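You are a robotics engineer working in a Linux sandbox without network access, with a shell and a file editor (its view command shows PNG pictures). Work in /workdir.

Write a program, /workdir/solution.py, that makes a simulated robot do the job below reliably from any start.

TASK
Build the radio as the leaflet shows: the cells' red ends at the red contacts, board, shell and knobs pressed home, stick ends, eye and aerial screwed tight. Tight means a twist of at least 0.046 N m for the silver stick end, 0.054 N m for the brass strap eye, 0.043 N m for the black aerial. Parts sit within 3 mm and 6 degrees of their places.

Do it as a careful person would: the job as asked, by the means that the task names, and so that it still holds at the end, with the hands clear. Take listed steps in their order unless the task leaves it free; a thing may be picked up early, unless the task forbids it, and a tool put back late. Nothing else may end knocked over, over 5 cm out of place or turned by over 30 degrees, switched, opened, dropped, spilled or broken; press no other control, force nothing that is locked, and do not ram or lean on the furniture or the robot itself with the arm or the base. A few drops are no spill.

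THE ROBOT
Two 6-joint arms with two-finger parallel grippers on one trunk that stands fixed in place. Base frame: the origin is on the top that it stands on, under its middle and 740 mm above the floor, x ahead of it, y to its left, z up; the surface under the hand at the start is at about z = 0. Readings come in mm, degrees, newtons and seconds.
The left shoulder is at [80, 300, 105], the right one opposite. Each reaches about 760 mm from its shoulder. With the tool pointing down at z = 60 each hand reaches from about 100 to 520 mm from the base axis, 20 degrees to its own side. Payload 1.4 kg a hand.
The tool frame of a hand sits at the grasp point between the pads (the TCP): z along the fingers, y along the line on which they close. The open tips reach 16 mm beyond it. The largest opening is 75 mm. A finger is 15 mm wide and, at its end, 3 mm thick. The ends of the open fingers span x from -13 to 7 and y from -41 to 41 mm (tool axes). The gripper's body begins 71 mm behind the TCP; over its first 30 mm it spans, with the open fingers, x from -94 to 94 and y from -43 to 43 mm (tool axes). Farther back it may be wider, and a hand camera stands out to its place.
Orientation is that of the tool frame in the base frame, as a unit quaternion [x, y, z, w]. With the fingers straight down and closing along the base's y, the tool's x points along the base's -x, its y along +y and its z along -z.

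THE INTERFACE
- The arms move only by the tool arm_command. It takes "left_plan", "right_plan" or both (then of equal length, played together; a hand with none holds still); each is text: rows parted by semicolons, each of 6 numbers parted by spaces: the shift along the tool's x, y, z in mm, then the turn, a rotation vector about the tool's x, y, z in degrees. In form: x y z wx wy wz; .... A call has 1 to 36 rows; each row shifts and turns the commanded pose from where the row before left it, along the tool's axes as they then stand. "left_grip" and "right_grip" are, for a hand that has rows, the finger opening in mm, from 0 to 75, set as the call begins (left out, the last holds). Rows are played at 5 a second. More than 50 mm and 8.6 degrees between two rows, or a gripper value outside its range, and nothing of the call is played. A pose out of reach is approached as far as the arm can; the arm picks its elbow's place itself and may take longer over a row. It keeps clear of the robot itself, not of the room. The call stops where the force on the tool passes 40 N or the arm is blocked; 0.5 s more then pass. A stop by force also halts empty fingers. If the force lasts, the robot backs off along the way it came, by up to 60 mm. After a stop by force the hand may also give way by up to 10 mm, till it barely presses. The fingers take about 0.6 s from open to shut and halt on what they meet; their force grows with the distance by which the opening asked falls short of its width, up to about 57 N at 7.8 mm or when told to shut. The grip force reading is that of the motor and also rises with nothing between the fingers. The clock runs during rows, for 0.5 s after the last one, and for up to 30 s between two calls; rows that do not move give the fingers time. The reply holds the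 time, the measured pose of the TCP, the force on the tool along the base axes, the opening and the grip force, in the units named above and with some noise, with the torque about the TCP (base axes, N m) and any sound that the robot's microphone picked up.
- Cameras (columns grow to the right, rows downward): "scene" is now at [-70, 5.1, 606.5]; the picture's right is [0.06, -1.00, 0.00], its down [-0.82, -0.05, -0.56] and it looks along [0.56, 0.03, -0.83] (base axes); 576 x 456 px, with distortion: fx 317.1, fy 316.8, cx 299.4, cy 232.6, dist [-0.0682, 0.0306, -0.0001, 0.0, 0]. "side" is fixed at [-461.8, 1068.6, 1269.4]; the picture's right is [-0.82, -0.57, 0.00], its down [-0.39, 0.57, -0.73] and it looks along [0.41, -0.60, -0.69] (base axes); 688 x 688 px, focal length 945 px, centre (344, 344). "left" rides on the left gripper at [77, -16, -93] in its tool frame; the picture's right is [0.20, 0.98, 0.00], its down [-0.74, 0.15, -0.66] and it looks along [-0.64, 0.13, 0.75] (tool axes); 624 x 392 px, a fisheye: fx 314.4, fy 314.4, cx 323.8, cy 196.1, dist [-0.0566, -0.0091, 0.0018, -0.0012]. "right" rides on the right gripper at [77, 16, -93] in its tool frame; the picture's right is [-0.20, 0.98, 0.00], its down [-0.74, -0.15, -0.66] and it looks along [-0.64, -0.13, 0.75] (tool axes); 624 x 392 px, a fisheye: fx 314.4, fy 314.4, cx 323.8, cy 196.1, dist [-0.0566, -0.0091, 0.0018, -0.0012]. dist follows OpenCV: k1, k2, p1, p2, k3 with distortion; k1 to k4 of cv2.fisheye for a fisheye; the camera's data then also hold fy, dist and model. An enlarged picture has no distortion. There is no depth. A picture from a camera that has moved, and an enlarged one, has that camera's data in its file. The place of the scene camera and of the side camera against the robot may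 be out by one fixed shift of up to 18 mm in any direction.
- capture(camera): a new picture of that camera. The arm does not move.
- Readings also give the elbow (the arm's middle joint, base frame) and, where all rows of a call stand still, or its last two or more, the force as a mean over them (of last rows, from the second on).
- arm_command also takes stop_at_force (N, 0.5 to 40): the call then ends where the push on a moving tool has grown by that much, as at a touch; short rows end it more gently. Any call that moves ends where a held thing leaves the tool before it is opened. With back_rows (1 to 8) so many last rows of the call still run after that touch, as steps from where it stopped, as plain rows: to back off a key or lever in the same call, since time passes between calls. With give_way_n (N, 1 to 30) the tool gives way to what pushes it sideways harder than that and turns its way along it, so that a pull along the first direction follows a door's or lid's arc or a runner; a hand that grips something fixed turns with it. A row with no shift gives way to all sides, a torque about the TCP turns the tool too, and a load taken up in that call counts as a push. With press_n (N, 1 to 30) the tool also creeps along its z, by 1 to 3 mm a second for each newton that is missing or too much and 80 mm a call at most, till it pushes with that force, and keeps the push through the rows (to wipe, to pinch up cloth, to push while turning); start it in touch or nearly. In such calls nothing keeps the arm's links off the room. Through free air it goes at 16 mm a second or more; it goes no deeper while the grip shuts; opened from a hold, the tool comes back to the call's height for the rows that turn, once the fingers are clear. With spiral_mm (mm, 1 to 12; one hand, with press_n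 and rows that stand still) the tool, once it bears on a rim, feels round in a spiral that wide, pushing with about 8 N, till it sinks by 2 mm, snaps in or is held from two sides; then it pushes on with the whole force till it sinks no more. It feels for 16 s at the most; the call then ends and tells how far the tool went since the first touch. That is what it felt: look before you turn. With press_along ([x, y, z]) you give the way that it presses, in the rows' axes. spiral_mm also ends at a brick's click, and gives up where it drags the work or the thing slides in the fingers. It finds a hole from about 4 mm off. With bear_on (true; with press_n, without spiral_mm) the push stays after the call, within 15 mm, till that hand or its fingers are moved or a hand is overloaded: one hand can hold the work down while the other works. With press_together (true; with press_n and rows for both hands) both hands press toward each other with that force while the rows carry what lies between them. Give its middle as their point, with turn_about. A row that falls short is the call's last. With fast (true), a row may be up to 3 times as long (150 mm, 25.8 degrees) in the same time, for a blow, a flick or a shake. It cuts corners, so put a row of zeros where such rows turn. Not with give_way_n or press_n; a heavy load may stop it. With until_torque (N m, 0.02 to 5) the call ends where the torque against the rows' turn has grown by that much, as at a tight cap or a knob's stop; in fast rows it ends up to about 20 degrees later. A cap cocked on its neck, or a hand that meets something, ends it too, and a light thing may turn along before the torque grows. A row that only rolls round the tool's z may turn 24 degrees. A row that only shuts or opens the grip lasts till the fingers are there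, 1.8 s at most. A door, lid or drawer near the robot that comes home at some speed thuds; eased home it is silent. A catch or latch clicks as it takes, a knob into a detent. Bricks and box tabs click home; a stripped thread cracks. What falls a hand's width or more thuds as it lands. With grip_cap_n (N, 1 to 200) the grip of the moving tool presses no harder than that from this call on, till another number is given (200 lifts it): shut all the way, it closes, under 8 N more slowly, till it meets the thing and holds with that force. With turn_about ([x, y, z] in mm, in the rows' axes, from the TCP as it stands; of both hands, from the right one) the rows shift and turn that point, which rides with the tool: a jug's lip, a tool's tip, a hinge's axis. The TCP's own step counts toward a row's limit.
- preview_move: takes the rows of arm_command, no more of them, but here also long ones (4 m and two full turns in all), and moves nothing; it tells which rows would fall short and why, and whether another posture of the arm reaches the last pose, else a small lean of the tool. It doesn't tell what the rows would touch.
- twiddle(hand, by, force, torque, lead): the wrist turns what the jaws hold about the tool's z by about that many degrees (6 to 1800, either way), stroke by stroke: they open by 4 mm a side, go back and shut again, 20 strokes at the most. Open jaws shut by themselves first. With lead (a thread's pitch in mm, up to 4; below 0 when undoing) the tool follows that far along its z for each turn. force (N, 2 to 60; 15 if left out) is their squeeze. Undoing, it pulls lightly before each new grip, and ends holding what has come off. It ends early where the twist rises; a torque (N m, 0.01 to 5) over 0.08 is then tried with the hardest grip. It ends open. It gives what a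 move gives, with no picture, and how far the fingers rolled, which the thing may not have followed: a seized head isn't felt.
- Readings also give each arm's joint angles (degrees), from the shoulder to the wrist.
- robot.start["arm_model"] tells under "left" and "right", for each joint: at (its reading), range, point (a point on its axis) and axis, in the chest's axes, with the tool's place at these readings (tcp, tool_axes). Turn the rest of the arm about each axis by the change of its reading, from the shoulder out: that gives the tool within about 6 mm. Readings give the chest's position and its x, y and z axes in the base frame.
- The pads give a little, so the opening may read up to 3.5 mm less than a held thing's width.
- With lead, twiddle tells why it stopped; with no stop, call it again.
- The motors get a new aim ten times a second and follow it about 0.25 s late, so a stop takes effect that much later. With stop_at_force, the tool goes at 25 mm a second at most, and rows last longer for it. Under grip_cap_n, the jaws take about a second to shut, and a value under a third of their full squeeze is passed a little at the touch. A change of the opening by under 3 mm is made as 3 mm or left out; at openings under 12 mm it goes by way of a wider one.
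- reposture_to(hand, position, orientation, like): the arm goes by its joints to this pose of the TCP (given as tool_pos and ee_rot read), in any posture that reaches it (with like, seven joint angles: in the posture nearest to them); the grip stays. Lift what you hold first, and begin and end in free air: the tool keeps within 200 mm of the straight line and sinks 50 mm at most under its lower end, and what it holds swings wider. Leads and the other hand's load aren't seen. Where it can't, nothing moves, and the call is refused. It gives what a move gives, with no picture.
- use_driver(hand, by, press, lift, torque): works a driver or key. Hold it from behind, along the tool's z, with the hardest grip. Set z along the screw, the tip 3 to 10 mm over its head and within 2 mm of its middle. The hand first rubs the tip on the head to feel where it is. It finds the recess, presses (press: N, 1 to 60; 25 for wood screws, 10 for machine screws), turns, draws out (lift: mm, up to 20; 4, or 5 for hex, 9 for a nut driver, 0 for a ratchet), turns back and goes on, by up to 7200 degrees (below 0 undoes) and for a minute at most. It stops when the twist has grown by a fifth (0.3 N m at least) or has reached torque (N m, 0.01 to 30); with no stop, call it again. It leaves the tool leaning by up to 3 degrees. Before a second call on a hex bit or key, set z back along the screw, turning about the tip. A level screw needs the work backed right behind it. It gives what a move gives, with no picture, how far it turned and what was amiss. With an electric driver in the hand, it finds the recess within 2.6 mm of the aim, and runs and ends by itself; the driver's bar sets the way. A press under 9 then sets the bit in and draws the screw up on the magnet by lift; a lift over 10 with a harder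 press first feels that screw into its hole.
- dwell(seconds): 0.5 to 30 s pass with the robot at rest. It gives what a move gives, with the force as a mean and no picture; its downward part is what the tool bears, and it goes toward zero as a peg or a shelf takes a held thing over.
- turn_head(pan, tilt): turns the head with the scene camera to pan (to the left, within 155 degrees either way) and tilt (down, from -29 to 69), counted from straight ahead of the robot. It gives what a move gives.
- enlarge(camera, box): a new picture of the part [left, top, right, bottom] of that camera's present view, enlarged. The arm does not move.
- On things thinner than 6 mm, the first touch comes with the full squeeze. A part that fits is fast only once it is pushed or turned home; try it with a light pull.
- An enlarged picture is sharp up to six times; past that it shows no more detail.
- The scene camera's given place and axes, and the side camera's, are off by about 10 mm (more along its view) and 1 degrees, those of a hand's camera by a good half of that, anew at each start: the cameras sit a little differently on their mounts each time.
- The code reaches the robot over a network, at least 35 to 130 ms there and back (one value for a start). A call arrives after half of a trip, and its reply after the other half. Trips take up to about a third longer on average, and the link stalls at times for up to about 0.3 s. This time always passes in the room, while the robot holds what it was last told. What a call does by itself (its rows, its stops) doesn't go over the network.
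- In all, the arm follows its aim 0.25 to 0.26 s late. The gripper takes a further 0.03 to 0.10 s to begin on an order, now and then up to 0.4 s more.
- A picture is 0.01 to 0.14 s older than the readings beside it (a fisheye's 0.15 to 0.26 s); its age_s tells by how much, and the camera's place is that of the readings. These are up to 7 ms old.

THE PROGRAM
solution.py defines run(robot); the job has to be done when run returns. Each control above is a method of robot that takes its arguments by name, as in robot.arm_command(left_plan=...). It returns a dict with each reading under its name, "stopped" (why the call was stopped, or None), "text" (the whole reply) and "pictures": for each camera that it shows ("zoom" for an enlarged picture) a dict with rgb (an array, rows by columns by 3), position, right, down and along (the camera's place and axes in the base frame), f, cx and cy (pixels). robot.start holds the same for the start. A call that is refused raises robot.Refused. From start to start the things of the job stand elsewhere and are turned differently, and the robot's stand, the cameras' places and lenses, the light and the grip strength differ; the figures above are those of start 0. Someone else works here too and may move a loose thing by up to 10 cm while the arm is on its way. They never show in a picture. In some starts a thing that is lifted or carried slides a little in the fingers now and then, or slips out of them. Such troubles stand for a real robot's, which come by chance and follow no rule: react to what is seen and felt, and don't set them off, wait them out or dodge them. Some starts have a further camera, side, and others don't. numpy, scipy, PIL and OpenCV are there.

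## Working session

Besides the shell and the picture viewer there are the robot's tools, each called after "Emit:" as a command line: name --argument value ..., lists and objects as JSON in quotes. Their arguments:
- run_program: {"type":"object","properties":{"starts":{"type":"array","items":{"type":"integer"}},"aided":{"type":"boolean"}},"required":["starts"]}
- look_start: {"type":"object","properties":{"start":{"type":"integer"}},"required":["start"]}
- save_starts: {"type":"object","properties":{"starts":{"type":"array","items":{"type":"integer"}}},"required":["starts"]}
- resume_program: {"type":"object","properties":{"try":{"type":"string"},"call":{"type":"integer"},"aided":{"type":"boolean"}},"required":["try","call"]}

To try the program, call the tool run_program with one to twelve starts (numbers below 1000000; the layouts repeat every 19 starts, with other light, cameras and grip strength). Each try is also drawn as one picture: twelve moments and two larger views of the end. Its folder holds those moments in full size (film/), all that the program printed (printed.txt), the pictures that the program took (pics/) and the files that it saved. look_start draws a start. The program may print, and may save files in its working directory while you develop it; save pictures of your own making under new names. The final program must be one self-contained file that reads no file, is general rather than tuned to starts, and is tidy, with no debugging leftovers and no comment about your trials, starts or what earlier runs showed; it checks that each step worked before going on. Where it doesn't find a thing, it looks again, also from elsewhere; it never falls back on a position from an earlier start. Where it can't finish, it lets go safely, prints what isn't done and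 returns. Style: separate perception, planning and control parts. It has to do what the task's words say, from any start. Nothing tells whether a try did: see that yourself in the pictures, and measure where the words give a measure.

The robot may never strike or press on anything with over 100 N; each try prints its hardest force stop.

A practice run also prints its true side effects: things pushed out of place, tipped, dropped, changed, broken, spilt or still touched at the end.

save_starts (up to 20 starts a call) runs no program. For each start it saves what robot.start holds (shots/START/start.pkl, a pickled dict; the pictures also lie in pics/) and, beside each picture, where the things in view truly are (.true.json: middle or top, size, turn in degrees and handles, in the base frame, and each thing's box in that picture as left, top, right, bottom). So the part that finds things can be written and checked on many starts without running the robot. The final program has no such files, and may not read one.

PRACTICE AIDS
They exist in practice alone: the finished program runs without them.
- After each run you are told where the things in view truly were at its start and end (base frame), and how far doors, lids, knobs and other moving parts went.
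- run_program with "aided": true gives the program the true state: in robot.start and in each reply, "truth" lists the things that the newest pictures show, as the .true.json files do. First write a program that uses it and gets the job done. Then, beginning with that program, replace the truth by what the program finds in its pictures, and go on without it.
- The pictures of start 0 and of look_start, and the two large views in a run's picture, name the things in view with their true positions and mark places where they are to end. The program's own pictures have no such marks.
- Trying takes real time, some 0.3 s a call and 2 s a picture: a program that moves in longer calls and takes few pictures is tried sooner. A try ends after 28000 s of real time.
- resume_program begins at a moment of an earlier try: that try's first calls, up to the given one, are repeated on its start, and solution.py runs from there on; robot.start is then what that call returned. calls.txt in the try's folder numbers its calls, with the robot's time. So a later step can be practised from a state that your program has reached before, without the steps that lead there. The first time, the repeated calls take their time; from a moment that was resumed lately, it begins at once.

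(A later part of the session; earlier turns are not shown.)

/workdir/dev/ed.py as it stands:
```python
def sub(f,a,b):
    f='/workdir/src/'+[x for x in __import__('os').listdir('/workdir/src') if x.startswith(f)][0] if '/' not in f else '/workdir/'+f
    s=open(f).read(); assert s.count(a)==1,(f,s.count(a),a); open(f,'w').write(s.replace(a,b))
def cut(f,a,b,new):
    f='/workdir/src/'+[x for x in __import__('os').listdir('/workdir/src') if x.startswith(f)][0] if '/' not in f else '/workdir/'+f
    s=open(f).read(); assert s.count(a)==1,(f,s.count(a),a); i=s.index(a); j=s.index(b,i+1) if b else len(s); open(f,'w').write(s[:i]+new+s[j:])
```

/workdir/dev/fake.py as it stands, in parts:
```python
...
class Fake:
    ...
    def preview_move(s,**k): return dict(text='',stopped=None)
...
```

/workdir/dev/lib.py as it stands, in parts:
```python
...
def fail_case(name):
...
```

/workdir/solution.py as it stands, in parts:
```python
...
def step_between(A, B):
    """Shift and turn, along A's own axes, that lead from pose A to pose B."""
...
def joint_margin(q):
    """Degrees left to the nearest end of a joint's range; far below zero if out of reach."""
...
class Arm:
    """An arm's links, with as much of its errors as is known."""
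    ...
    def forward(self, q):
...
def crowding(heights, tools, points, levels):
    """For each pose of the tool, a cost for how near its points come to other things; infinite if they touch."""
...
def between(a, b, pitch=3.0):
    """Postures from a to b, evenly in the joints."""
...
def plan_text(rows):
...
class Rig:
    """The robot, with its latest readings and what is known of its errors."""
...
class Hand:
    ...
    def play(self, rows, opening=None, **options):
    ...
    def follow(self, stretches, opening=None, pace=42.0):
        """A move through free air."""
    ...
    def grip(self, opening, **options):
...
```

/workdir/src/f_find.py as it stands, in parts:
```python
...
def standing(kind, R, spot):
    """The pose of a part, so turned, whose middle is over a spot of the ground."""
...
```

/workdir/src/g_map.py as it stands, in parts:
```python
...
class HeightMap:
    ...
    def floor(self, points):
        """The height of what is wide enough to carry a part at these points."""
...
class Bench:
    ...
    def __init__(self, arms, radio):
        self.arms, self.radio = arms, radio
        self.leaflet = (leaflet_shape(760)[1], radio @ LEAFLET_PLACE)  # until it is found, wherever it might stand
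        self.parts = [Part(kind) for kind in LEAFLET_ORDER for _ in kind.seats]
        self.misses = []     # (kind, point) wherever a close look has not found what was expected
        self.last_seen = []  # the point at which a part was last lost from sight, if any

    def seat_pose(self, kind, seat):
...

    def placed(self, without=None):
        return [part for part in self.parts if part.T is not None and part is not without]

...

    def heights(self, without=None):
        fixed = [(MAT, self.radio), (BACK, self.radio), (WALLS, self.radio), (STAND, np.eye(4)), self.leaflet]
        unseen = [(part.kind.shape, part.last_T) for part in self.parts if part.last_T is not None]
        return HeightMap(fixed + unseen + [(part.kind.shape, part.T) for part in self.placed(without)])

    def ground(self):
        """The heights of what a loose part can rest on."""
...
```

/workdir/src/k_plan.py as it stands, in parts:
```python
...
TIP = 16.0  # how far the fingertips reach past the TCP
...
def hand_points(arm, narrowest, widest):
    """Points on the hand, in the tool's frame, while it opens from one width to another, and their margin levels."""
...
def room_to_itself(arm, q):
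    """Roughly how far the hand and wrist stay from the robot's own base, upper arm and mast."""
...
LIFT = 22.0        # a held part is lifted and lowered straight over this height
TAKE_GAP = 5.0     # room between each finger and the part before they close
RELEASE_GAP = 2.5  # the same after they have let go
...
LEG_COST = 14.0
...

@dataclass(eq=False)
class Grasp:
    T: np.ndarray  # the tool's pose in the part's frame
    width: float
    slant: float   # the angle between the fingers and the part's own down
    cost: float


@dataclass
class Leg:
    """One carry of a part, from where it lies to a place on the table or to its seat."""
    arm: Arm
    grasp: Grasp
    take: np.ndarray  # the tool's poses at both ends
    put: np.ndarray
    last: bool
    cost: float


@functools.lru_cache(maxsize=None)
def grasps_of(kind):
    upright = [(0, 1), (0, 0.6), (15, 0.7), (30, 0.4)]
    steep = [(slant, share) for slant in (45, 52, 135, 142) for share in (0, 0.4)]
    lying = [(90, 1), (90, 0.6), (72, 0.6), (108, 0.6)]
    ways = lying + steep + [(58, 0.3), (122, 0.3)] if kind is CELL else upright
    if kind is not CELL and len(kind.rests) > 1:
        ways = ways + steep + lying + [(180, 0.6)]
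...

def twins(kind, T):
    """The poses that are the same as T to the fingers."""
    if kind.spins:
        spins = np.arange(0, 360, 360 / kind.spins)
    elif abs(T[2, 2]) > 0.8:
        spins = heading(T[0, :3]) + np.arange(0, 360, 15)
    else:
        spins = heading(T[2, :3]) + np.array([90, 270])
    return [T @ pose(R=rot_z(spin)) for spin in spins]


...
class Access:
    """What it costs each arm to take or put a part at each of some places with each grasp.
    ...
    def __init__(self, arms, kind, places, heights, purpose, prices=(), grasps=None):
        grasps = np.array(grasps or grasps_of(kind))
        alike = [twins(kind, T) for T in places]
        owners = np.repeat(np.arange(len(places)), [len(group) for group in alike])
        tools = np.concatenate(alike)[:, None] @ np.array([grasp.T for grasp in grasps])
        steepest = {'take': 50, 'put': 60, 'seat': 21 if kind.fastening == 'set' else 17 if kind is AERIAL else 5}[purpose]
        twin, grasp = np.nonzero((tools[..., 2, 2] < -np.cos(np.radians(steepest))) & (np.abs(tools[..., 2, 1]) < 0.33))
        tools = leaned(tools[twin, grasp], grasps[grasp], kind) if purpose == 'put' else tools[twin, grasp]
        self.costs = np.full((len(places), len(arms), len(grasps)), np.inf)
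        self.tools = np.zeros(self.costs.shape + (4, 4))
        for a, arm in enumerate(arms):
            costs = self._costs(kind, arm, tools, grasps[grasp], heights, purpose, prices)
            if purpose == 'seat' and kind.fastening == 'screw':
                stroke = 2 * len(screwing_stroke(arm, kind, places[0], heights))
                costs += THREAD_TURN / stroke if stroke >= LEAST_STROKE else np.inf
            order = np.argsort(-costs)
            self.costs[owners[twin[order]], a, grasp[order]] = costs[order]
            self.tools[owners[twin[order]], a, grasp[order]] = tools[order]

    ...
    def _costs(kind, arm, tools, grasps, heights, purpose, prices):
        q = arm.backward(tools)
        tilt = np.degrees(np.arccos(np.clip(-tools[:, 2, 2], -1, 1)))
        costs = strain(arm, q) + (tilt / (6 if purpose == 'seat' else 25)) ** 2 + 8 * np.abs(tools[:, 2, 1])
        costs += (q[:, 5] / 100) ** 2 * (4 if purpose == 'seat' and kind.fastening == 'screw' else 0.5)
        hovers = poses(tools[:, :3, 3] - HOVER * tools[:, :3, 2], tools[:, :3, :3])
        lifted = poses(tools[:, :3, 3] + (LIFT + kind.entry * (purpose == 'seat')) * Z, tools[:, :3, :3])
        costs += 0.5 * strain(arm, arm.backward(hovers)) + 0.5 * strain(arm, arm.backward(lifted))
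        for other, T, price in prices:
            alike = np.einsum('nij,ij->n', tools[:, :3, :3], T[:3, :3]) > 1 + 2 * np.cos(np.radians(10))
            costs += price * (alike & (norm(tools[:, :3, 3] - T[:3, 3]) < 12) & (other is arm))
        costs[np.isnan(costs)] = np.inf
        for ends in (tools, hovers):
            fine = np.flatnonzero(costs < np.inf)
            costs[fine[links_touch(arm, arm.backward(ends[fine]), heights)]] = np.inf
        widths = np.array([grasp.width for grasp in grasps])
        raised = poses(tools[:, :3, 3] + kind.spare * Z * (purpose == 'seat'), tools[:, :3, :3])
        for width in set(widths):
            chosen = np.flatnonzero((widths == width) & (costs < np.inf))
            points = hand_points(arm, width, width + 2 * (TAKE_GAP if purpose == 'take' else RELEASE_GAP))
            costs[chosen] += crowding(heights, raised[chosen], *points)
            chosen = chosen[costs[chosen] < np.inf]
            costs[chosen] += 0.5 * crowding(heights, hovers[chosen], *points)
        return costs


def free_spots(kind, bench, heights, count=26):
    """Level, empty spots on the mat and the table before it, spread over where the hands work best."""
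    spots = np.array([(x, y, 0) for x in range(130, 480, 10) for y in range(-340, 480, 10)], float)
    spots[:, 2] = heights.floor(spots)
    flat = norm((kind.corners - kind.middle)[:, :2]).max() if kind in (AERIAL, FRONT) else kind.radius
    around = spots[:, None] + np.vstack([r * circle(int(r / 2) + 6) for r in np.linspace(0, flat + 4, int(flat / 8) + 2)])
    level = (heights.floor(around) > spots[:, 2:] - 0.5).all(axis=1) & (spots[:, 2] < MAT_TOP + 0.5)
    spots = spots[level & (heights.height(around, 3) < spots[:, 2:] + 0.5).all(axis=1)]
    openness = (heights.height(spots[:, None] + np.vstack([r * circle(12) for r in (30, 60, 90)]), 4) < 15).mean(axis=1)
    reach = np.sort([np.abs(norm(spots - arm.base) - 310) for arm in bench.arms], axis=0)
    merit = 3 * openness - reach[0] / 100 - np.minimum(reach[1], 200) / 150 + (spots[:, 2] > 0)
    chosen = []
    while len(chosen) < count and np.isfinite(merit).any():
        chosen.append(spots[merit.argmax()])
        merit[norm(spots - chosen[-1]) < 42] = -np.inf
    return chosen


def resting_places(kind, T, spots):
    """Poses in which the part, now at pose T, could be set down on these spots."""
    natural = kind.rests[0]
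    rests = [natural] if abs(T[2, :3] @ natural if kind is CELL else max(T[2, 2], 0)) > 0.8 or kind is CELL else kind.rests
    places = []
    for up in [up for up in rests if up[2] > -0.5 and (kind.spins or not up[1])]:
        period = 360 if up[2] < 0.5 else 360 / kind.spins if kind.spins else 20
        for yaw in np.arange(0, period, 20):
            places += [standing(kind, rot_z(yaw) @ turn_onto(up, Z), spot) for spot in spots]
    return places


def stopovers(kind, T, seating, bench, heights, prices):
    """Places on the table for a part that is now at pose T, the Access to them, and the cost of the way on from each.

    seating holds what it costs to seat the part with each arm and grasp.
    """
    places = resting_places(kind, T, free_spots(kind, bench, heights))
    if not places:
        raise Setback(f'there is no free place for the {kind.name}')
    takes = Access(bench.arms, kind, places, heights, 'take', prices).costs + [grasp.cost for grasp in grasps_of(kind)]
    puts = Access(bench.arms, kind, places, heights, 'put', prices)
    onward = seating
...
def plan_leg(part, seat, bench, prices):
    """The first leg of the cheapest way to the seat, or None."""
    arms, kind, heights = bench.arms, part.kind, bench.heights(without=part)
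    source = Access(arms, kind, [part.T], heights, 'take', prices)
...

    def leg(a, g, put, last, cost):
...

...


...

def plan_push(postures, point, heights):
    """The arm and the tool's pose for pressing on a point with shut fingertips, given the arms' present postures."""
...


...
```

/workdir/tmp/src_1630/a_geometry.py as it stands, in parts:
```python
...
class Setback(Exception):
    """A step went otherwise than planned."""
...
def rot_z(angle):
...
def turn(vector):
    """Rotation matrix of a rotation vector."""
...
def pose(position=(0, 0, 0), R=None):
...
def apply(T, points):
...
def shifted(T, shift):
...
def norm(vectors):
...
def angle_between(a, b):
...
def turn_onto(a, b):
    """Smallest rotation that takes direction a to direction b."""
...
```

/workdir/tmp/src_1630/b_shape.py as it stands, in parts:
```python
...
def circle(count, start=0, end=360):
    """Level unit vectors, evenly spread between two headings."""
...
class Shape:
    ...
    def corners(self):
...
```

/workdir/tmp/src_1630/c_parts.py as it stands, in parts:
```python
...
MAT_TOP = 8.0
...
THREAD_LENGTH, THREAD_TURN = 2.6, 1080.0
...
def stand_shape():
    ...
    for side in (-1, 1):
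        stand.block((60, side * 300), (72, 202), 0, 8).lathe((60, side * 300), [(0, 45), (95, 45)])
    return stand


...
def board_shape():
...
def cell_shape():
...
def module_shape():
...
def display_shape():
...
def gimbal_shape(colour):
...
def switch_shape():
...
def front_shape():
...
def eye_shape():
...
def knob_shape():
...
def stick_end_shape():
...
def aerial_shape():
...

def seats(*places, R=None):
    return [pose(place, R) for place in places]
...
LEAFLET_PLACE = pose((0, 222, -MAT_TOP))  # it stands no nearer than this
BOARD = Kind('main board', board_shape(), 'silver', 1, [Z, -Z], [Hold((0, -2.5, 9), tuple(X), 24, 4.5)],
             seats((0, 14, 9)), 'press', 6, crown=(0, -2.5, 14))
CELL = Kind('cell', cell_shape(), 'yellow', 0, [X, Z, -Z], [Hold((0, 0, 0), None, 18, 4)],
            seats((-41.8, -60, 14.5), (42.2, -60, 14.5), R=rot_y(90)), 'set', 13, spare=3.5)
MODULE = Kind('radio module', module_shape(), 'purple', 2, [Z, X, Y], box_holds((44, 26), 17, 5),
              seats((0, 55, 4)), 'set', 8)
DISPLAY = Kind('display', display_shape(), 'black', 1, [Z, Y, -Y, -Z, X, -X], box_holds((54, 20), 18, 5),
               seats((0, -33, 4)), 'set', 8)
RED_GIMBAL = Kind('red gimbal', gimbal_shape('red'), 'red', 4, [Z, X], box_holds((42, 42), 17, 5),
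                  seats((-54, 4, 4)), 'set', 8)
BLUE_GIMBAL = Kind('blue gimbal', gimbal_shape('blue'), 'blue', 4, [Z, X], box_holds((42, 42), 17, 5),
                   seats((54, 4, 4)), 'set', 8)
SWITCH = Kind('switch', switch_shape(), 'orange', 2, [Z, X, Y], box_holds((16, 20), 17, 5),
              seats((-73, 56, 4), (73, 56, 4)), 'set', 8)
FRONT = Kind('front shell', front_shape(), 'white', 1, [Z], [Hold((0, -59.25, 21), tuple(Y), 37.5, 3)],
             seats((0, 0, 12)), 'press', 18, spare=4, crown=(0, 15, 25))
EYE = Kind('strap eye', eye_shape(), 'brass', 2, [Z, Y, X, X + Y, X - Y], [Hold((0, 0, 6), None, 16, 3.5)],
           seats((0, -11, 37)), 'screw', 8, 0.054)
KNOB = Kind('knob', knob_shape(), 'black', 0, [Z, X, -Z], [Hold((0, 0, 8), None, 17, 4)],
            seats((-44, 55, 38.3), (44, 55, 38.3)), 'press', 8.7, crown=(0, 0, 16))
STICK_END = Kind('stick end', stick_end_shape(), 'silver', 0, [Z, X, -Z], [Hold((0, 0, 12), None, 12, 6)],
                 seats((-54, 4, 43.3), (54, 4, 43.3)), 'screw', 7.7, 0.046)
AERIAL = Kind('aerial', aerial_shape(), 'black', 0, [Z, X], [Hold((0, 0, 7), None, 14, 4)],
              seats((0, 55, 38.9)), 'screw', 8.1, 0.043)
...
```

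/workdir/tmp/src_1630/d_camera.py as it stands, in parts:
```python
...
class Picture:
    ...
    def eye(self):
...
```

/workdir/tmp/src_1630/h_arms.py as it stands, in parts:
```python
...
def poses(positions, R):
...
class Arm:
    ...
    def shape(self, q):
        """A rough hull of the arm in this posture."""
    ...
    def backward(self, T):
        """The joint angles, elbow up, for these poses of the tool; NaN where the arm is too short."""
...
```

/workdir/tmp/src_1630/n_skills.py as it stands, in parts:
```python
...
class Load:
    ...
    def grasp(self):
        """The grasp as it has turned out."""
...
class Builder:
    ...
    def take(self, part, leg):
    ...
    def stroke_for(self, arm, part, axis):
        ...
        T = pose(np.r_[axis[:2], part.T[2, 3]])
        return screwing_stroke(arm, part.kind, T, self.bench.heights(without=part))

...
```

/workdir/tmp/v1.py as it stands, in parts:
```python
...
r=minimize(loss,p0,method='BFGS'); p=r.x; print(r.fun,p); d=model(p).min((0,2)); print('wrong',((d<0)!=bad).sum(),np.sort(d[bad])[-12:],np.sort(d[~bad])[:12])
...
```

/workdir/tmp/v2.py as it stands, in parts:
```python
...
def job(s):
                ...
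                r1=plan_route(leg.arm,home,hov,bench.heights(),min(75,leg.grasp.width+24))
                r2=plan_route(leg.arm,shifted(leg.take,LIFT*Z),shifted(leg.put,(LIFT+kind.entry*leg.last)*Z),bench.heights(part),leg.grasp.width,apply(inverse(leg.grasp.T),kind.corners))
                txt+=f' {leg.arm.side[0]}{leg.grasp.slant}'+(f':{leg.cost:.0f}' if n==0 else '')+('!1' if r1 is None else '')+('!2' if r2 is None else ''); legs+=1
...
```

View /workdir/tmp/a.png

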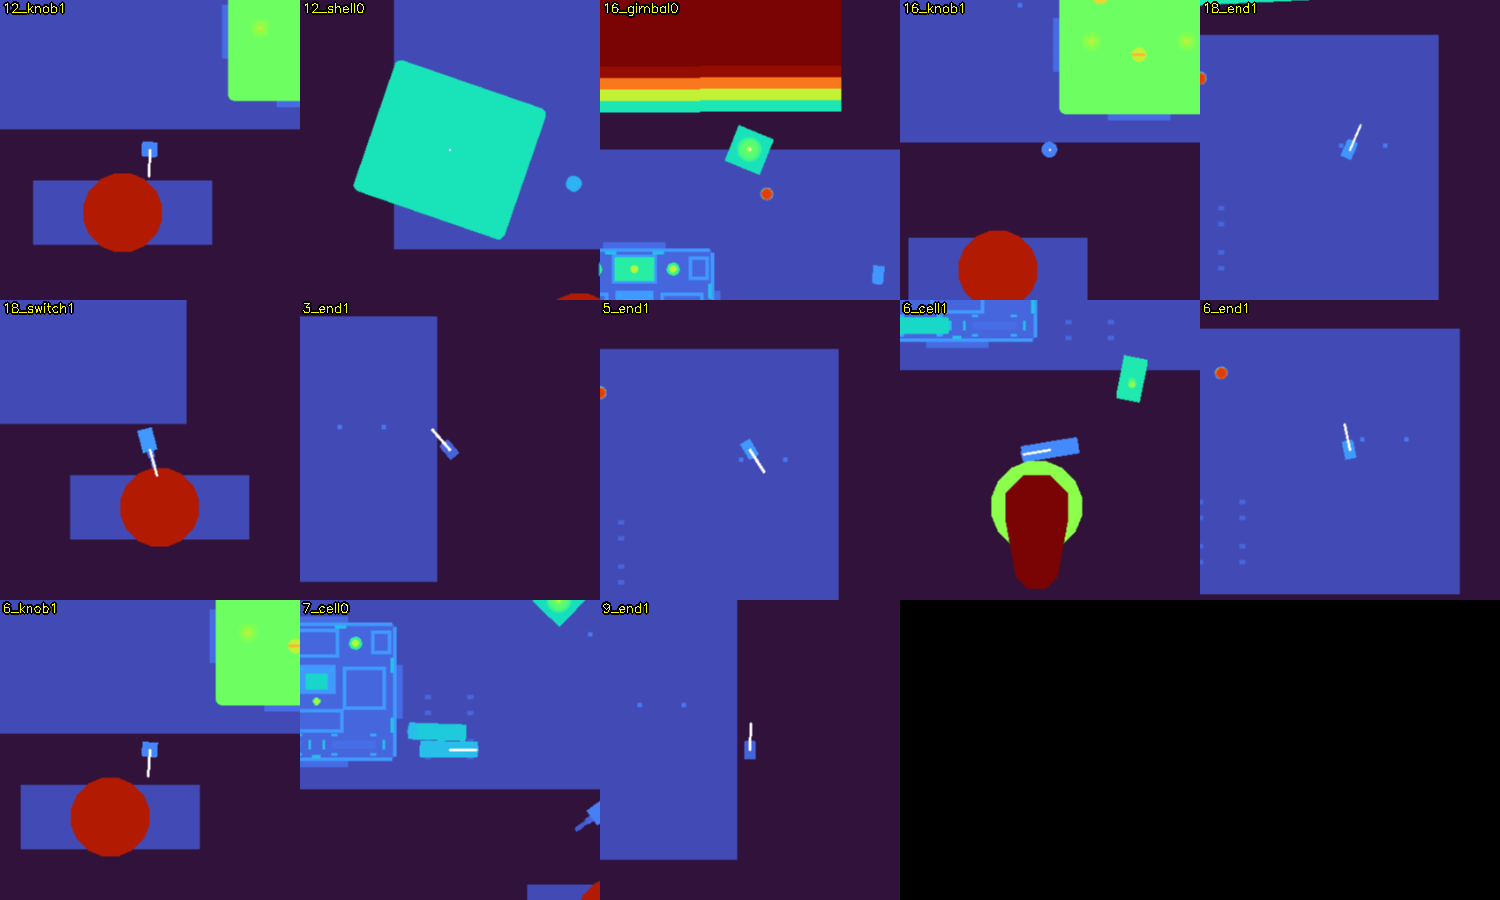

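```bash
cd /workdir && export PYTHONPATH=$PYTHONPATH:/workdir/dev OMP_NUM_THREADS=1 OPENBLAS_NUM_THREADS=1; python - <<'E'
from ed import *
# kinds: body, skirt
cut('c_','@dataclass(eq=False)\nclass Kind','def seats(','''@dataclass(eq=False)
class Kind:
    name: str
    shape: Shape
    body: tuple     # the block by which it can be pinched at need: length, width, and the heights of its ends
    symmetry: int   # it looks the same this many times in a turn about its z; 0 if it is round
    rests: list     # the directions of its own frame that can point up when it lies on the table
    holds: list
    seats: list     # its poses in the radio's frame
    fastening: str  # 'set', 'press' or 'screw'
    entry: float    # height above its seat at which it first can touch its guides
    torque: float = 0.0
    spare: float = 0.0   # it is let go this far above its seat, where the fingers have no room to go on
    skirt: float = 0.0   # it comes down so far around other things before it reaches its guides
    crown: tuple = None  # where the fingertips can press it home

    def __post_init__(self):
        self.corners = self.shape.corners()
        self.middle = (self.corners.min(axis=0) + self.corners.max(axis=0)) / 2
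        self.radius = norm(self.corners - self.middle).max()
        self.spins = 0 if self.holds[0].closing is None else self.symmetry  # its symmetry to the fingers
        self.depth_error = 0.6 + 22 / self.radius  # of the distance that its size in a picture tells
        self.stop = THREAD_LENGTH if self.fastening == 'screw' else self.spare  # it slides down to this height


''')
for a,b in [("board_shape(), 'silver'","board_shape(), (42, 32, 0, 3)"),("cell_shape(), 'yellow'","cell_shape(), (18, 18, -32.5, 32.5)"),("module_shape(), 'purple'","module_shape(), (44, 26, 0, 25)"),
 ("display_shape(), 'black'","display_shape(), (54, 20, 0, 28)"),("gimbal_shape('red'), 'red'","gimbal_shape('red'), (42, 42, 0, 25)"),("gimbal_shape('blue'), 'blue'","gimbal_shape('blue'), (42, 42, 0, 25)"),
 ("switch_shape(), 'orange'","switch_shape(), (16, 20, 0, 25)"),("front_shape(), 'white'","front_shape(), (180, 156, 0, 25)"),("eye_shape(), 'brass'","eye_shape(), (16, 16, 0, 11)"),
 ("knob_shape(), 'black'","knob_shape(), (17, 17, 0, 16)"),("stick_end_shape(), 'silver'","stick_end_shape(), (12, 12, 0, 20)"),("aerial_shape(), 'black'","aerial_shape(), (14, 14, 0, 11)")]:
    sub('c_',a,b)
sub('c_',"'press', 18, spare=4,","'press', 6.5, spare=3, skirt=12,")
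sub('c_',"[(0, 45), (95, 45)]","[(0, 45), (150, 45)]")
# grasps
sub('k_',"""    slant: float   # the angle between the fingers and the part's own down
    cost: float
""","""    cost: float
    gap: float = TAKE_GAP
""")
cut('k_',"@functools.lru_cache(maxsize=None)\ndef grasps_of","def twins(",'''def pinching(tips, across, along):
    """The pose of the tool that has its fingertips at this point."""
    return pose(tips - TIP * along, np.c_[np.cross(across, along), across, along])


@functools.lru_cache(maxsize=None)
def grasps_of(kind):
    """The grasps on a part's holds, by the fingers' slant against its own down and their share of the hold's depth."""
    upright = [(0, 1), (0, 0.6), (15, 0.7), (30, 0.4)]
    steep = [(slant, share) for slant in (45, 52, 135, 142) for share in (0, 0.4)]
    lying = [(90, 1), (90, 0.6), (72, 0.6), (108, 0.6)]
    ways = lying + steep + [(58, 0.3), (122, 0.3)] if kind is CELL else upright
    if kind is not CELL and len(kind.rests) > 1:
        ways = ways + steep + lying + [(180, 0.6)]
    grasps = []
    for hold, (slant, share) in itertools.product(kind.holds, ways):
        across = X if hold.closing is None else np.array(hold.closing)
        for side, way in itertools.product((1, -1) if kind.spins == 1 else (1,), (1, -1) if slant % 180 else (1,)):
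            along = turn(way * slant * across) @ -Z
            T = pinching(hold.centre + share * hold.depth * along, side * across, along)
            grasps.append(Grasp(T, hold.width, 2.5 * (1 - share) + hold.width / 50))
    return grasps


@functools.lru_cache(maxsize=None)
def makeshift_grasps(kind, axis, sign):
    """Ways to pinch the body of a part that lies with this axis up or down: shallow, off its middle, or by its ends."""
    length, width, low, high = kind.body
    up, half, centre = sign * np.eye(3)[axis], np.array([length, width, high - low]) / 2, (low + high) / 2 * Z
    neck = norm(kind.corners[kind.corners[:, 2] > high + 1, :2]).max(initial=-np.inf)
    grasps = []
    for across in [way for way in ((X, Y, Z) if kind.spins else (X, Z)) if not way @ up and half @ way < 33]:
        level, top = np.cross(up, across), half[axis]
        deepest = max(-4, 1.8 - top, neck + 1 if across is Z else -4)
        shallowest = -1.5 if not kind.spins and level[2] else max(top - 4, -top / 2)
        shares = (0, -0.4, 0.4, -0.8, 0.8) if kind.spins or level[2] else (0, -0.25, 0.25)
        for side, tilt, share, shallow, gap in itertools.product((1, -1), (0, -12, 12, -24, 24, -35, 35, -43, 43), shares,
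                                                                 (0, 0.5, 1), (TAKE_GAP, RELEASE_GAP)):
            height = deepest + shallow * (shallowest - deepest) + 6.5 * abs(np.sin(np.radians(tilt)))
            T = pinching(centre + share * half * level + height * up, side * across, turn(tilt * across) @ -up)
            if deepest < shallowest + 1:
                grasps.append(Grasp(T, 2 * half @ across, 8 + 5 * share ** 2 + 5 * shallow ** 2 + 2 * (TAKE_GAP - gap), gap))
    return grasps


''')
sub('k_',"""        widths = np.array([grasp.width for grasp in grasps])
        raised = poses(tools[:, :3, 3] + kind.spare * Z * (purpose == 'seat'), tools[:, :3, :3])
        for width in set(widths):
            chosen = np.flatnonzero((widths == width) & (costs < np.inf))
            points = hand_points(arm, width, width + 2 * (TAKE_GAP if purpose == 'take' else RELEASE_GAP))
""","""        spans = np.array([(grasp.width, grasp.gap if purpose == 'take' else RELEASE_GAP) for grasp in grasps]).reshape(-1, 2)
        raised = poses(tools[:, :3, 3] + kind.spare * Z * (purpose == 'seat'), tools[:, :3, :3])
        for width, gap in np.unique(spans, axis=0):
            chosen = np.flatnonzero((spans == (width, gap)).all(axis=1) & (costs < np.inf))
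            points = hand_points(arm, width, width + 2 * gap)
""")
sub('k_',"(LIFT + kind.entry * (purpose == 'seat')) * Z","(LIFT + (kind.entry + kind.skirt) * (purpose == 'seat')) * Z")
cut('k_',"def free_spots(","def plan_push(",'''def free_spots(kind, bench, heights, count=26):
    """Level, empty spots on the mat and the table before it, spread over where the hands work best."""
    spots = np.array([(x, y, 0) for x in range(130, 480, 10) for y in range(-340, 480, 10)], float)
    spots[:, 2] = heights.floor(spots)
    flat = {AERIAL: 12, FRONT: 45}.get(kind, kind.radius + 4)
    around = spots[:, None] + np.vstack([r * circle(int(r / 2) + 6) for r in np.linspace(0, flat, int(flat / 8) + 2)])
    level = (heights.floor(around) > spots[:, 2:] - 0.5).all(axis=1) & (spots[:, 2] < MAT_TOP + 0.5)
    spots = spots[level & (heights.height(around, 3) < spots[:, 2:] + 0.5).all(axis=1)]
    openness = (heights.height(spots[:, None] + np.vstack([r * circle(12) for r in (30, 60, 90)]), 4) < 15).mean(axis=1)
    reach = np.sort([np.abs(norm(spots - arm.base) - 310) for arm in bench.arms], axis=0)
    merit = 3 * openness - reach[0] / 100 - np.minimum(reach[1], 200) / 150 + (spots[:, 2] > 0)
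    for point in bench.reserved:
        merit[norm(spots - point) < 150] = -np.inf
    chosen = []
    while len(chosen) < count and np.isfinite(merit).any():
        chosen.append(spots[merit.argmax()])
        merit[norm(spots - chosen[-1]) < 42] = -np.inf
    return chosen


def resting_places(kind, turns, bench, heights):
    """Poses in which a part, turned in one of these ways, has room on the table."""
    spots, places = free_spots(kind, bench, heights), []
    for R in turns:
        T = standing(kind, R, 0 * Z)
        footprint = apply(T, kind.shape.edges[::3, :3])
        places += [shifted(T, spot) for spot in spots if heights.height(spot + footprint, 2).max() < spot[2] + 0.5]
    return places


def stopovers(kind, T, seating, bench, heights, prices):
    """Places on the table for a part that is now at pose T, and the cost of the way on from each.

    seating holds what it costs to seat the part with each arm and grasp.
    """
    rests = kind.rests[:1] if kind is CELL or T[2, 2] > 0.8 else kind.rests
    turns = [rot_z(yaw) @ turn_onto(up, Z) for up in rests if up[2] > -0.5 and (kind.spins or not up[1])
             for yaw in np.arange(0, 360 if up[2] < 0.5 else 360 / kind.spins if kind.spins else 20, 20)]
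    places = resting_places(kind, turns, bench, heights)
    takes = Access(bench.arms, kind, places, heights, 'take', prices).costs + [grasp.cost for grasp in grasps_of(kind)]
    puts, onward = Access(bench.arms, kind, places, heights, 'put', prices), seating
    for _ in range(3):
        from_place = LEG_COST + (takes + onward).min(axis=(1, 2))
        onward = np.minimum(seating, (puts.costs + from_place[:, None, None]).min(axis=0, initial=np.inf))
    return places, puts, from_place


def makeshift_takes(part, bench, heights, prices):
    """The few best makeshift grasps on a part as it lies, and the Access to it by them."""
    upward = part.T[2, :3]
    axis = np.abs(upward).argmax() if part.kind.spins else 2 if abs(upward[2]) > 0.8 else 1
    grasps = makeshift_grasps(part.kind, axis, np.sign(upward[axis]) if part.kind.spins or axis == 2 else 1)
    grasps = grasps + grasps_of(part.kind)[:1]
    costs = Access(bench.arms, part.kind, [part.T], heights, 'take', prices, grasps).costs[0].min(axis=0)
    grasps = [grasps[k] for k in np.argsort(costs + [grasp.cost for grasp in grasps])[:10]]
    return grasps, Access(bench.arms, part.kind, [part.T], heights, 'take', prices, grasps)


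def plan_leg(part, seat, bench, prices, aside=False):
    """The first leg of the cheapest way to the seat, or None. If aside is true, it has to end on the table."""
    arms, kind, heights = bench.arms, part.kind, bench.heights(without=part)

    def cheapest(grasps, source, goal, onward, last=False):
        totals = source.costs + [grasp.cost for grasp in grasps] + goal.costs + np.reshape(onward, (-1, 1, 1))
        if not part.sure:
            totals += 6 * (np.abs(source.tools[..., :3, 2] @ part.T[:3, 2]) < 0.5)
        if totals.min(initial=np.inf) == np.inf:
            return []
        place, a, g = np.unravel_index(totals.argmin(), totals.shape)
        return [Leg(arms[a], grasps[g], source.tools[0, a, g], goal.tools[place, a, g], last, totals.min())]

    source, goal = Access(arms, kind, [part.T], heights, 'take', prices), Access(arms, kind, [seat], heights, 'seat', prices)
    legs = [] if aside else cheapest(grasps_of(kind), source, goal, 0, last=True)
    if legs and legs[0].cost < LEG_COST + 3 + source.costs.min() + goal.costs.min():
        return legs[0]
    places, puts, onward = stopovers(kind, part.T, goal.costs[0], bench, heights, prices)
    legs += cheapest(grasps_of(kind), source, puts, onward)
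    if not legs or source.costs.min() > 15:
        grasps, source = makeshift_takes(part, bench, heights, prices)
        legs += cheapest(grasps, source, Access(arms, kind, places, heights, 'put', prices, grasps), onward)
    return min(legs, key=lambda leg: leg.cost, default=None)


def obstacle_to(part, bench, prices):
    """The nearest loose neighbour without which a hand could take hold of the part, or None."""
    distances = {other: norm(other.T[:3, 3] - part.T[:3, 3]) - other.kind.radius
                 for other in bench.placed(part) if other.seat is None}
    neighbours = sorted((other for other in distances if distances[other] < 110), key=distances.get)
    for count, other in enumerate(neighbours, 1):
        heights = bench.heights(part, *neighbours[:count])
        if makeshift_takes(part, bench, heights, prices)[1].costs.min() < np.inf:
            return other


def plan_put(kind, T, arm, grasp, seat, bench, prices):
    """The tool's pose for setting down a part that is held at pose T, where it can best be taken again."""
    heights = bench.heights()
    seating = Access(bench.arms, kind, [seat], heights, 'seat', prices).costs[0]
    places, _, onward = stopovers(kind, T, seating, bench, heights, prices)
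    puts = Access([arm], kind, places, heights, 'put', prices, [grasp])
    totals = puts.costs[:, 0, 0] + np.minimum(onward, 20 * LEG_COST)
    if totals.min(initial=np.inf) == np.inf:
        places = resting_places(kind, [rot_z(yaw) @ T[:3, :3] for yaw in range(0, 360, 30)], bench, heights)
        puts = Access([arm], kind, [shifted(place, 3 * Z) for place in places], heights, 'put', prices, [grasp])
        totals = puts.costs[:, 0, 0]
    if totals.min(initial=np.inf) == np.inf:
        raise Setback(f'the {kind.name} cannot be set down as it is held')
    return puts.tools[totals.argmin(), 0, 0]


''')
sub('k_',"""        alike = [twins(kind, T) for T in places]
        owners = np.repeat(np.arange(len(places)), [len(group) for group in alike])
        tools = np.concatenate(alike)[:, None] @ np.array([grasp.T for grasp in grasps])
""","""        alike = [(owner, twin) for owner, T in enumerate(places) for twin in twins(kind, T)]
        owners = np.array([owner for owner, _ in alike], int)
        tools = np.reshape([twin for _, twin in alike], (-1, 1, 4, 4)) @ np.array([grasp.T for grasp in grasps])
""")
sub('g_',"""    def placed(self, without=None):
        return [part for part in self.parts if part.T is not None and part is not without]""","""    def placed(self, *without):
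        return [part for part in self.parts if part.T is not None and part not in without]""")
sub('g_',"def heights(self, without=None):","def heights(self, *without):")
sub('g_',"for part in self.placed(without)])\n\n    def ground","for part in self.placed(*without)])\n\n    def ground")
sub('g_',"""        self.last_seen = []""","""        self.reserved = []   # points near which nothing is to be set down
        self.last_seen = []""")
sub('k_',"bench.heights(without=part)","bench.heights(part)")
sub('n_',"self.bench.heights(without=part)","self.bench.heights(part)")
E
cat > tmp/x7.py <<'E'
exec(open('/workdir/dev/lib.py').read())
import time
def desc(leg):
    if leg is None: return 'NONE'
    g=leg.grasp; return f'{leg.arm.side} w{g.width:.0f} gap{g.gap} gcost {g.cost:.1f} tilt {angle_between(leg.take[:3,2],-Z):.0f} last {leg.last} cost {leg.cost:.1f} take {leg.take[:3,3].round()} q {leg.arm.backward(leg.take).round()} room {room_to_itself(leg.arm,leg.arm.backward(leg.take)):.0f} put {leg.put[:3,3].round()}'
for f in sorted(glob.glob('tmp/fail/*.pkl')):
    name=f.split('/')[-1][:-4]
    if sys.argv[1:] and name not in sys.argv: continue
    b,part,seat=fail_case(name); t0=time.time(); leg=plan_leg(part,seat,b,[]); print(name,desc(leg),f'{time.time()-t0:.1f}s')
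    if leg is None:
        o=obstacle_to(part,b,[]); print('   obstacle',o and o.kind.name)
        if o: b.reserved.append(part.T[:3,3]); print('   ',desc(plan_leg(o,b.seat_pose(o.kind,0),b,[],True)))
E
python tmp/x7.py 2>&1 | head -40
```

```text
12_knob1 left w17 gap5.0 gcost 10.1 tilt 35 last False cost 68.6 take [144. 269.  22.] q [ 10.  13. 134.  69.  86.   6.] room 6 put [326. 369.  30.] 2.8s
12_shell0 left w38 gap5.0 gcost 0.8 tilt 0 last False cost 17.2 take [211. 467.  42.] q [-51.   2. 122.  56.  90.  20.] room 86 put [192. 415.  42.] 0.4s
16_gimbal0 left w42 gap5.0 gcost 10.1 tilt 22 last False cost 37.8 take [507.   9.  39.] q [33. 56. 43. 60. 93. 11.] room 156 put [151.  48.  32.] 2.2s
16_knob1 left w17 gap5.0 gcost 9.2 tilt 12 last False cost 29.9 take [193. 241.  25.] q [ 22. -27. 147.  51.  97.  36.] room 26 put [387. 389.  33.] 2.0s
18_end1 right w20 gap5.0 gcost 9.2 tilt 0 last False cost 56.9 take [ 326. -229.   29.] q [ 21.  12. 115.  54.  90. -45.] room 133 put [ 210. -120.   29.] 3.0s
18_switch1 right w16 gap5.0 gcost 12.5 tilt 35 last False cost 65.1 take [ 155. -281.   28.] q [ 13.  13. 131.  71.  91.  -1.] room 3 put [ 211. -269.   36.] 4.2s
3_end1 right w12 gap5.0 gcost 12.5 tilt 12 last False cost 61.9 take [ 296. -251.   20.] q [ 13.  -2. 131.  41.  84. -27.] room 63 put [ 251. -137.   28.] 2.7s
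5_end1 right w20 gap5.0 gcost 9.2 tilt 0 last False cost 56.8 take [ 342. -230.   29.] q [  6.  12. 114.  55.  90.  65.] room 152 put [ 210. -120.   29.] 2.2s
6_cell1 NONE 1.0s
   obstacle None
6_end1 right w20 gap5.0 gcost 9.2 tilt 1 last False cost 56.9 take [ 318. -205.   29.] q [ 29.   7. 120.  53.  90. -73.] room 147 put [ 210. -120.   29.] 2.0s
6_knob1 left w17 gap5.0 gcost 8.8 tilt 24 last False cost 63.1 take [146. 255.  22.] q [ 15.   2. 138.  65.  85.  10.] room 9 put [335. 322.  30.] 1.7s
7_cell0 left w65 gap5.0 gcost 8.0 tilt 12 last False cost 28.0 take [ 246. -110.   30.] q [  75.   36.   81.   60.  101. -106.] room 96 put [361. 227.  30.] 1.2s
9_end1 right w20 gap5.0 gcost 9.2 tilt 0 last False cost 56.5 take [ 329. -245.   21.] q [  2.   5. 124.  51.  90.  93.] room 133 put [ 230. -150.   29.] 2.3s
```

```bash
cd /workdir && export PYTHONPATH=$PYTHONPATH:/workdir/dev OMP_NUM_THREADS=1 OPENBLAS_NUM_THREADS=1 && cat tmp/v1.py | head -40; grep -n "prev" runs/010*/solution.py | head; cat > tmp/x8.py <<'E'
exec(open('/workdir/dev/lib.py').read())
b,part,seat=fail_case('6_cell1'); K=part.kind; H=b.heights(part); G=makeshift_grasps(K,1,1)+grasps_of(K)
tools=np.array([t@g.T for t in twins(K,part.T) for g in G]); gs=2*G; ok=tools[:,2,2]<-.64
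for arm in b.arms:
    q=arm.backward(tools); jm=joint_margin(q); rows=[]
    for k in np.flatnonzero(ok&(jm>3)):
        g=gs[k]; c=crowding(H,tools[k][None],*hand_points(arm,g.width,g.width+2*g.gap))[0]; rows.append((room_to_itself(arm,q[k]),c,g.width,g.gap,g.cost,angle_between(tools[k,:3,2],-Z),*tools[k,:3,3],*q[k]))
    rows=np.array(rows); print(arm.side,len(rows),np.isfinite(rows[:,1]).sum()); print(rows[np.argsort(-rows[:,0])[:4]].round()); r=rows[np.isfinite(rows[:,1])]; print(r[np.argsort(-r[:,0])[:4]].round())
E
python tmp/x8.py 2>&1 | head -40; ls shots/6/pics
```

```text
exec(open('/workdir/dev/lib.py').read())
import pickle,kin
o=pickle.load(open('runs/010_start4/prev.pkl','rb'))
T=np.array([a[0] for a in o]); q=np.array([a[1] for a in o]); bad=np.array(['short' in a[2] for a in o]); A=ARMS[0]
print(abs(A.backward(T)-q).max(), abs(A.forward(q)-T).max())
k=kin.Kin('right'); qq=q[5]; print(abs(ARMS[1].forward(qq)-k.fk(qq)).max(), ARMS[1].backward(k.fk(qq))-qq)
def seg(P,a,b):
    d=b-a; t=np.clip(((P-a[:,None])*d[:,None]).sum(-1)/(d*d).sum(-1)[:,None],0,1); return norm(P-a[:,None]-t[...,None]*d[:,None])
(sh,el,wr,pa),_,_=A.chain(q)
G={'tip':[(7,41,16),(7,-41,16),(-8,41,16),(-8,-41,16)],'back':[(-94,y,z) for y in(-43,0,43) for z in(-65,-100)],'front':[(7,y,-62) for y in(-65,65)],'cam':[(94,y,z) for y in (-28,-4) for z in(-80,-105)],'palm':[(-44,0,-166),(-44,0,-120)]}
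n=len(q); one=np.ones((n,1))
F={}
for g,pts in G.items():
    P=np.einsum('nij,kj->nki',T[:,:3,:3],np.array(pts,float))+T[:,None,:3,3]
    F[g]=np.c_[seg(P,one*A.base,one*(A.base+[0,0,105])).min(1),seg(P,sh,el).min(1),seg(P,one*[0,0,0],one*[0,0,90]).min(1),seg(P,one*[0,0,90],one*[-70,0,600]).min(1)]
F['wrist']=np.c_[seg(wr[:,None],one*A.base,one*(A.base+[0,0,105])),seg(wr[:,None],sh,el),seg(wr[:,None],one*[0,0,0],one*[0,0,90]),seg(wr[:,None],one*[0,0,90],one*[-70,0,600])]
ex=np.zeros(n,bool)
for g,f in F.items():
    m=f[~bad].min(0); e=(f<m).any(1); print(g,'min over ok',m,'explains',(f<m).sum(0)); ex|=e
print(bad.sum(),'unexplained',(bad&~ex).sum())
for i in np.flatnonzero(bad&~ex)[:40]: print(T[i,:3,3].round(),q[i].round(),{g:f[i].round().astype(int).tolist() for g,f in F.items() if g in('back','cam','palm')},o[i][2][35:45],o[i][2].split('short by')[1][:24])
print('-----')
from scipy.optimize import minimize
def model(p):
    S=np.array(p[:12]).reshape(3,4); C=np.einsum('nij,kj->nki',T[:,:3,:3],S[:,:3])+T[:,None,:3,3]; r=S[:,3]
    C=np.concatenate([C,pa[:,None],wr[:,None]],1); r=np.r_[r,p[12],p[13]]
    d=[seg(C,one*A.base,one*(A.base+[0,0,p[14]]))-r-p[15],seg(C,sh,el)-r-40,seg(C,one*[0,0,0],one*[0,0,p[16]])-r-p[17],seg(C,one*[0,0,90],one*[p[18],0,600])-r-p[19]]
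    return np.array(d)
def loss(p):
    d=model(p); d=-3*np.log(np.exp(-d/3).sum((0,2))); return np.logaddexp(0,np.where(bad,d,-d)/3).sum()+(((p-p0)/40)**2).sum()
p0=np.array([0,0,-10,30, -44,0,-85,60, 30,0,-80,40, 45,45, 105,45,60,50,-70,20.])
r=minimize(loss,p0,method='BFGS'); p=r.x; print(r.fun,p); d=model(p).min((0,2)); print('wrong',((d<0)!=bad).sum(),np.sort(d[bad])[-12:],np.sort(d[~bad])[:12])
D=model(p); print(np.array([[(D[i,bad,k]==d[bad]).sum() for k in range(5)] for i in range(4)]))
122:        try: t=robot.preview_move(left_plan=txt([row(P[j],P[j+1]) for j in range(4)]))
126:    pickle.dump(out,open('prev.pkl','wb')); print(time.time()-t0)
left 507 12
[[  2.  inf  18.   2.  21.  12.  69. -44.  24.  87.  40.  76.  75.  88.   6.]
 [  2.  inf  18.   5.  16.  12.  69. -44.  24.  87.  40.  76.  75.  88.   6.]
 [  1.  inf  18.   5.  12.  12.  69. -44.  23.  87.  40.  77.  75.  88.   6.]
 [  1.  inf  18.   2.  17.  12.  69. -44.  23.  87.  40.  77.  75.  88.   6.]]
[[ -3.   7.  65.   5.  13.  35.  76. -13.  31.  63.  24. 111.  57.  56.  69.]
 [ -3.   7.  65.   2.  18.  35.  76. -13.  31.  63.  24. 111.  57.  56.  69.]
 [ -3.   7.  65.   5.  10.  35.  76. -13.  26.  63.  24. 112.  56.  56.  69.]
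 [ -3.   7.  65.   2.  15.  35.  76. -13.  26.  63.  24. 112.  56.  56.  69.]]
right 499 4
[[ -2.  inf  65.   5.  13.  43.  77. -12.  30.  62.  36. 100.  74.  56.  44.]
 [ -2.  inf  65.   2.  18.  43.  77. -12.  30.  62.  36. 100.  74.  56.  44.]
 [ -2.  inf  65.   2.  13.  43.  77. -12.  21.  62.  37. 101.  72.  56.  44.]
 [ -2.  inf  65.   5.   8.  43.  77. -12.  21.  62.  37. 101.  72.  56.  44.]]
[[ -3.   7.  65.   2.  18.  35.  76. -13.  31.  65.  30. 104.  69.  61.  49.]
 [ -3.   7.  65.   5.  13.  35.  76. -13.  31.  65.  30. 104.  69.  61.  49.]
 [ -3.   7.  65.   2.  15.  35.  76. -13.  26.  65.  30. 104.  68.  61.  49.]
 [ -3.   7.  65.   5.  10.  35.  76. -13.  26.  65.  30. 104.  68.  61.  49.]]
000_left.json
000_left.png
000_left.true.json
000_right.json
000_right.png
000_right.true.json
000_scene.json
000_scene.png
000_scene.true.json
000_side.json
000_side.png
000_side.true.json
```

```bash
cd /workdir && export PYTHONPATH=$PYTHONPATH:/workdir/dev OMP_NUM_THREADS=1 OPENBLAS_NUM_THREADS=1 && cat > tmp/x9.py <<'E'
exec(open('/workdir/dev/lib.py').read())
rng=np.random.default_rng(1); out=[]
for name in ('6_cell1','12_knob1','18_switch1','6_knob1'):
    b,part,seat=fail_case(name); K=part.kind; up=part.T[2,:3]; ax=np.abs(up).argmax() if K.spins else 1
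    G=makeshift_grasps(K,ax,np.sign(up[ax]) if K.spins else 1)+grasps_of(K); H=b.heights(part)
    tools=np.array([t@g.T for t in twins(K,part.T) for g in G]); gs=len(twins(K,part.T))*G; tools[:,:2,3]+=rng.uniform(-8,8,(len(tools),2)); ok=(tools[:,2,2]<-.7)&(abs(tools[:,2,1])<.33)
    for a,arm in enumerate(b.arms):
        arm=Arm(arm.side); q=arm.backward(tools); k=np.flatnonzero(ok&(joint_margin(q)>4)); 
        if not len(k): continue
        room=room_to_itself(arm,q[k]); k=k[room>-18]; room=room[room>-18]; pick=rng.permutation(len(k))[:70]
        print(name,arm.side,len(k),np.percentile(room,(10,50,90)) if len(k) else '')
        out+=[(name,arm.side,q[k[j]].round(2).tolist(),75 if gs[k[j]].width>40 else 27) for j in pick]
print(len(out))
src=''.join(open(f).read() for f in sorted(glob.glob('src/*.py')))
src+=f'''
import pickle
CASES={out!r}
def run(robot):
    rig=Rig(robot); H={{a.side:h for a,h in rig.hands.items()}}; res=[]
    for side in ('left','right'):
        other=H['right' if side=='left' else 'left']; hand=H[side]
        sw=0 if other.arm.side=='right' else -20
        other.follow([between(other.joints,np.array([sw,-5,95,62,90,0.])),between(np.array([sw,-5,95,62,90,0.]),np.array([sw,-35,95,45,90,100.]))])
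        hand.follow([between(hand.joints,np.array([30,10,105,62,90,0.]))])
        for w in (75,27):
            hand.grip(w); hand.play([np.zeros(6)])
            for name,s,q,ww in CASES:
                if s!=side or ww!=w: continue
                q=np.array(q); T=hand.ideal.forward(q); q0=hand.ideal.backward(hand.read_pose)
                P=[hand.read_pose]+list(hand.ideal.forward(np.linspace(q0,q,7)[1:]))
                try: t=robot.preview_move(**{{side+'_plan':plan_text([step_between(A,B) for A,B in itertools.pairwise(P)])}})['text']
                except robot.Refused as e: t='REFUSED '+str(e)
                res.append((name,s,q,w,t))
        hand.follow([between(hand.joints,np.array([0,-5,95,62,90,0.]))])
    pickle.dump(res,open('prev.pkl','wb')); print(len(res))
'''
open('solution.py','w').write(src)
E
python tmp/x9.py
```

```text
6_cell1 left 121 [-15.84  -8.76  -0.63]
6_cell1 right 76 [-16.58  -8.84  -0.43]
12_knob1 left 153 [-13.94  -4.77   6.24]
12_knob1 right 44 [ 89.21  95.48 108.48]
18_switch1 left 60 [ 96.79 102.93 112.45]
18_switch1 right 106 [-16.7   -7.77   7.57]
6_knob1 left 203 [-12.82   1.97  15.78]
6_knob1 right 54 [ 80.25  87.66 106.61]
508
```

Emit:
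run_program --starts '[4]'

```text
start 4: the program ran to its end; ended at 56 s after 522 calls; force stops 0; side effects: none; picture: runs/024_start4/film.png
truly, at the start (base frame, mm): yellow cell middle [154.0, -24.0, 9.0], turned -108.0 degrees; yellow cell middle [300.0, -110.0, 17.0], turned -90.0 degrees; black display middle [484.0, -222.0, 22.0], turned -62.0 degrees; purple radio module middle [307.0, -375.0, 30.0], turned -103.0 degrees; red gimbal middle [483.0, 0.0, 32.0], turned 103.0 degrees; orange switch middle [444.0, -377.0, 32.0], turned -159.0 degrees; blue gimbal middle [223.0, -358.0, 32.0], turned 156.0 degrees; orange switch middle [474.0, -311.0, 32.0], turned -30.0 degrees; green main board middle [310.0, -210.0, 15.0], turned -90.0 degrees; white front shell middle [322.0, 383.0, 21.0], turned 45.0 degrees; silver stick end middle [397.0, -245.0, 14.0], turned -160.0 degrees; black knob middle [250.0, 175.0, 16.0], turned -90.0 degrees; silver stick end middle [413.0, -323.0, 14.0], turned -104.0 degrees; black knob middle [302.0, 193.0, 16.0], turned 83.0 degrees; brass strap eye middle [436.0, 219.0, 16.0], turned -29.0 degrees; black aerial middle [455.0, -110.0, 48.0], turned -90.0 degrees
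truly, at the end (base frame, mm): yellow cell middle [154.0, -24.0, 9.0], turned -108.0 degrees; yellow cell middle [300.0, -110.0, 17.0], turned -90.0 degrees; black display middle [484.0, -222.0, 22.0], turned -62.0 degrees; purple radio module middle [307.0, -375.0, 30.0], turned -103.0 degrees; red gimbal middle [483.0, 0.0, 32.0], turned 103.0 degrees; orange switch middle [444.0, -377.0, 32.0], turned -159.0 degrees; blue gimbal middle [223.0, -358.0, 32.0], turned 156.0 degrees; orange switch middle [474.0, -311.0, 32.0], turned -30.0 degrees; green main board middle [310.0, -210.0, 15.0], turned -90.0 degrees; white front shell middle [322.0, 383.0, 21.0], turned 45.0 degrees; silver stick end middle [397.0, -245.0, 14.0], turned -160.0 degrees; black knob middle [250.0, 175.0, 16.0], turned -90.0 degrees; silver stick end middle [413.0, -323.0, 14.0], turned -104.0 degrees; black knob middle [302.0, 193.0, 16.0], turned 83.0 degrees; brass strap eye middle [436.0, 219.0, 16.0], turned -29.0 degrees; black aerial middle [455.0, -110.0, 48.0], turned -90.0 degrees
508
```

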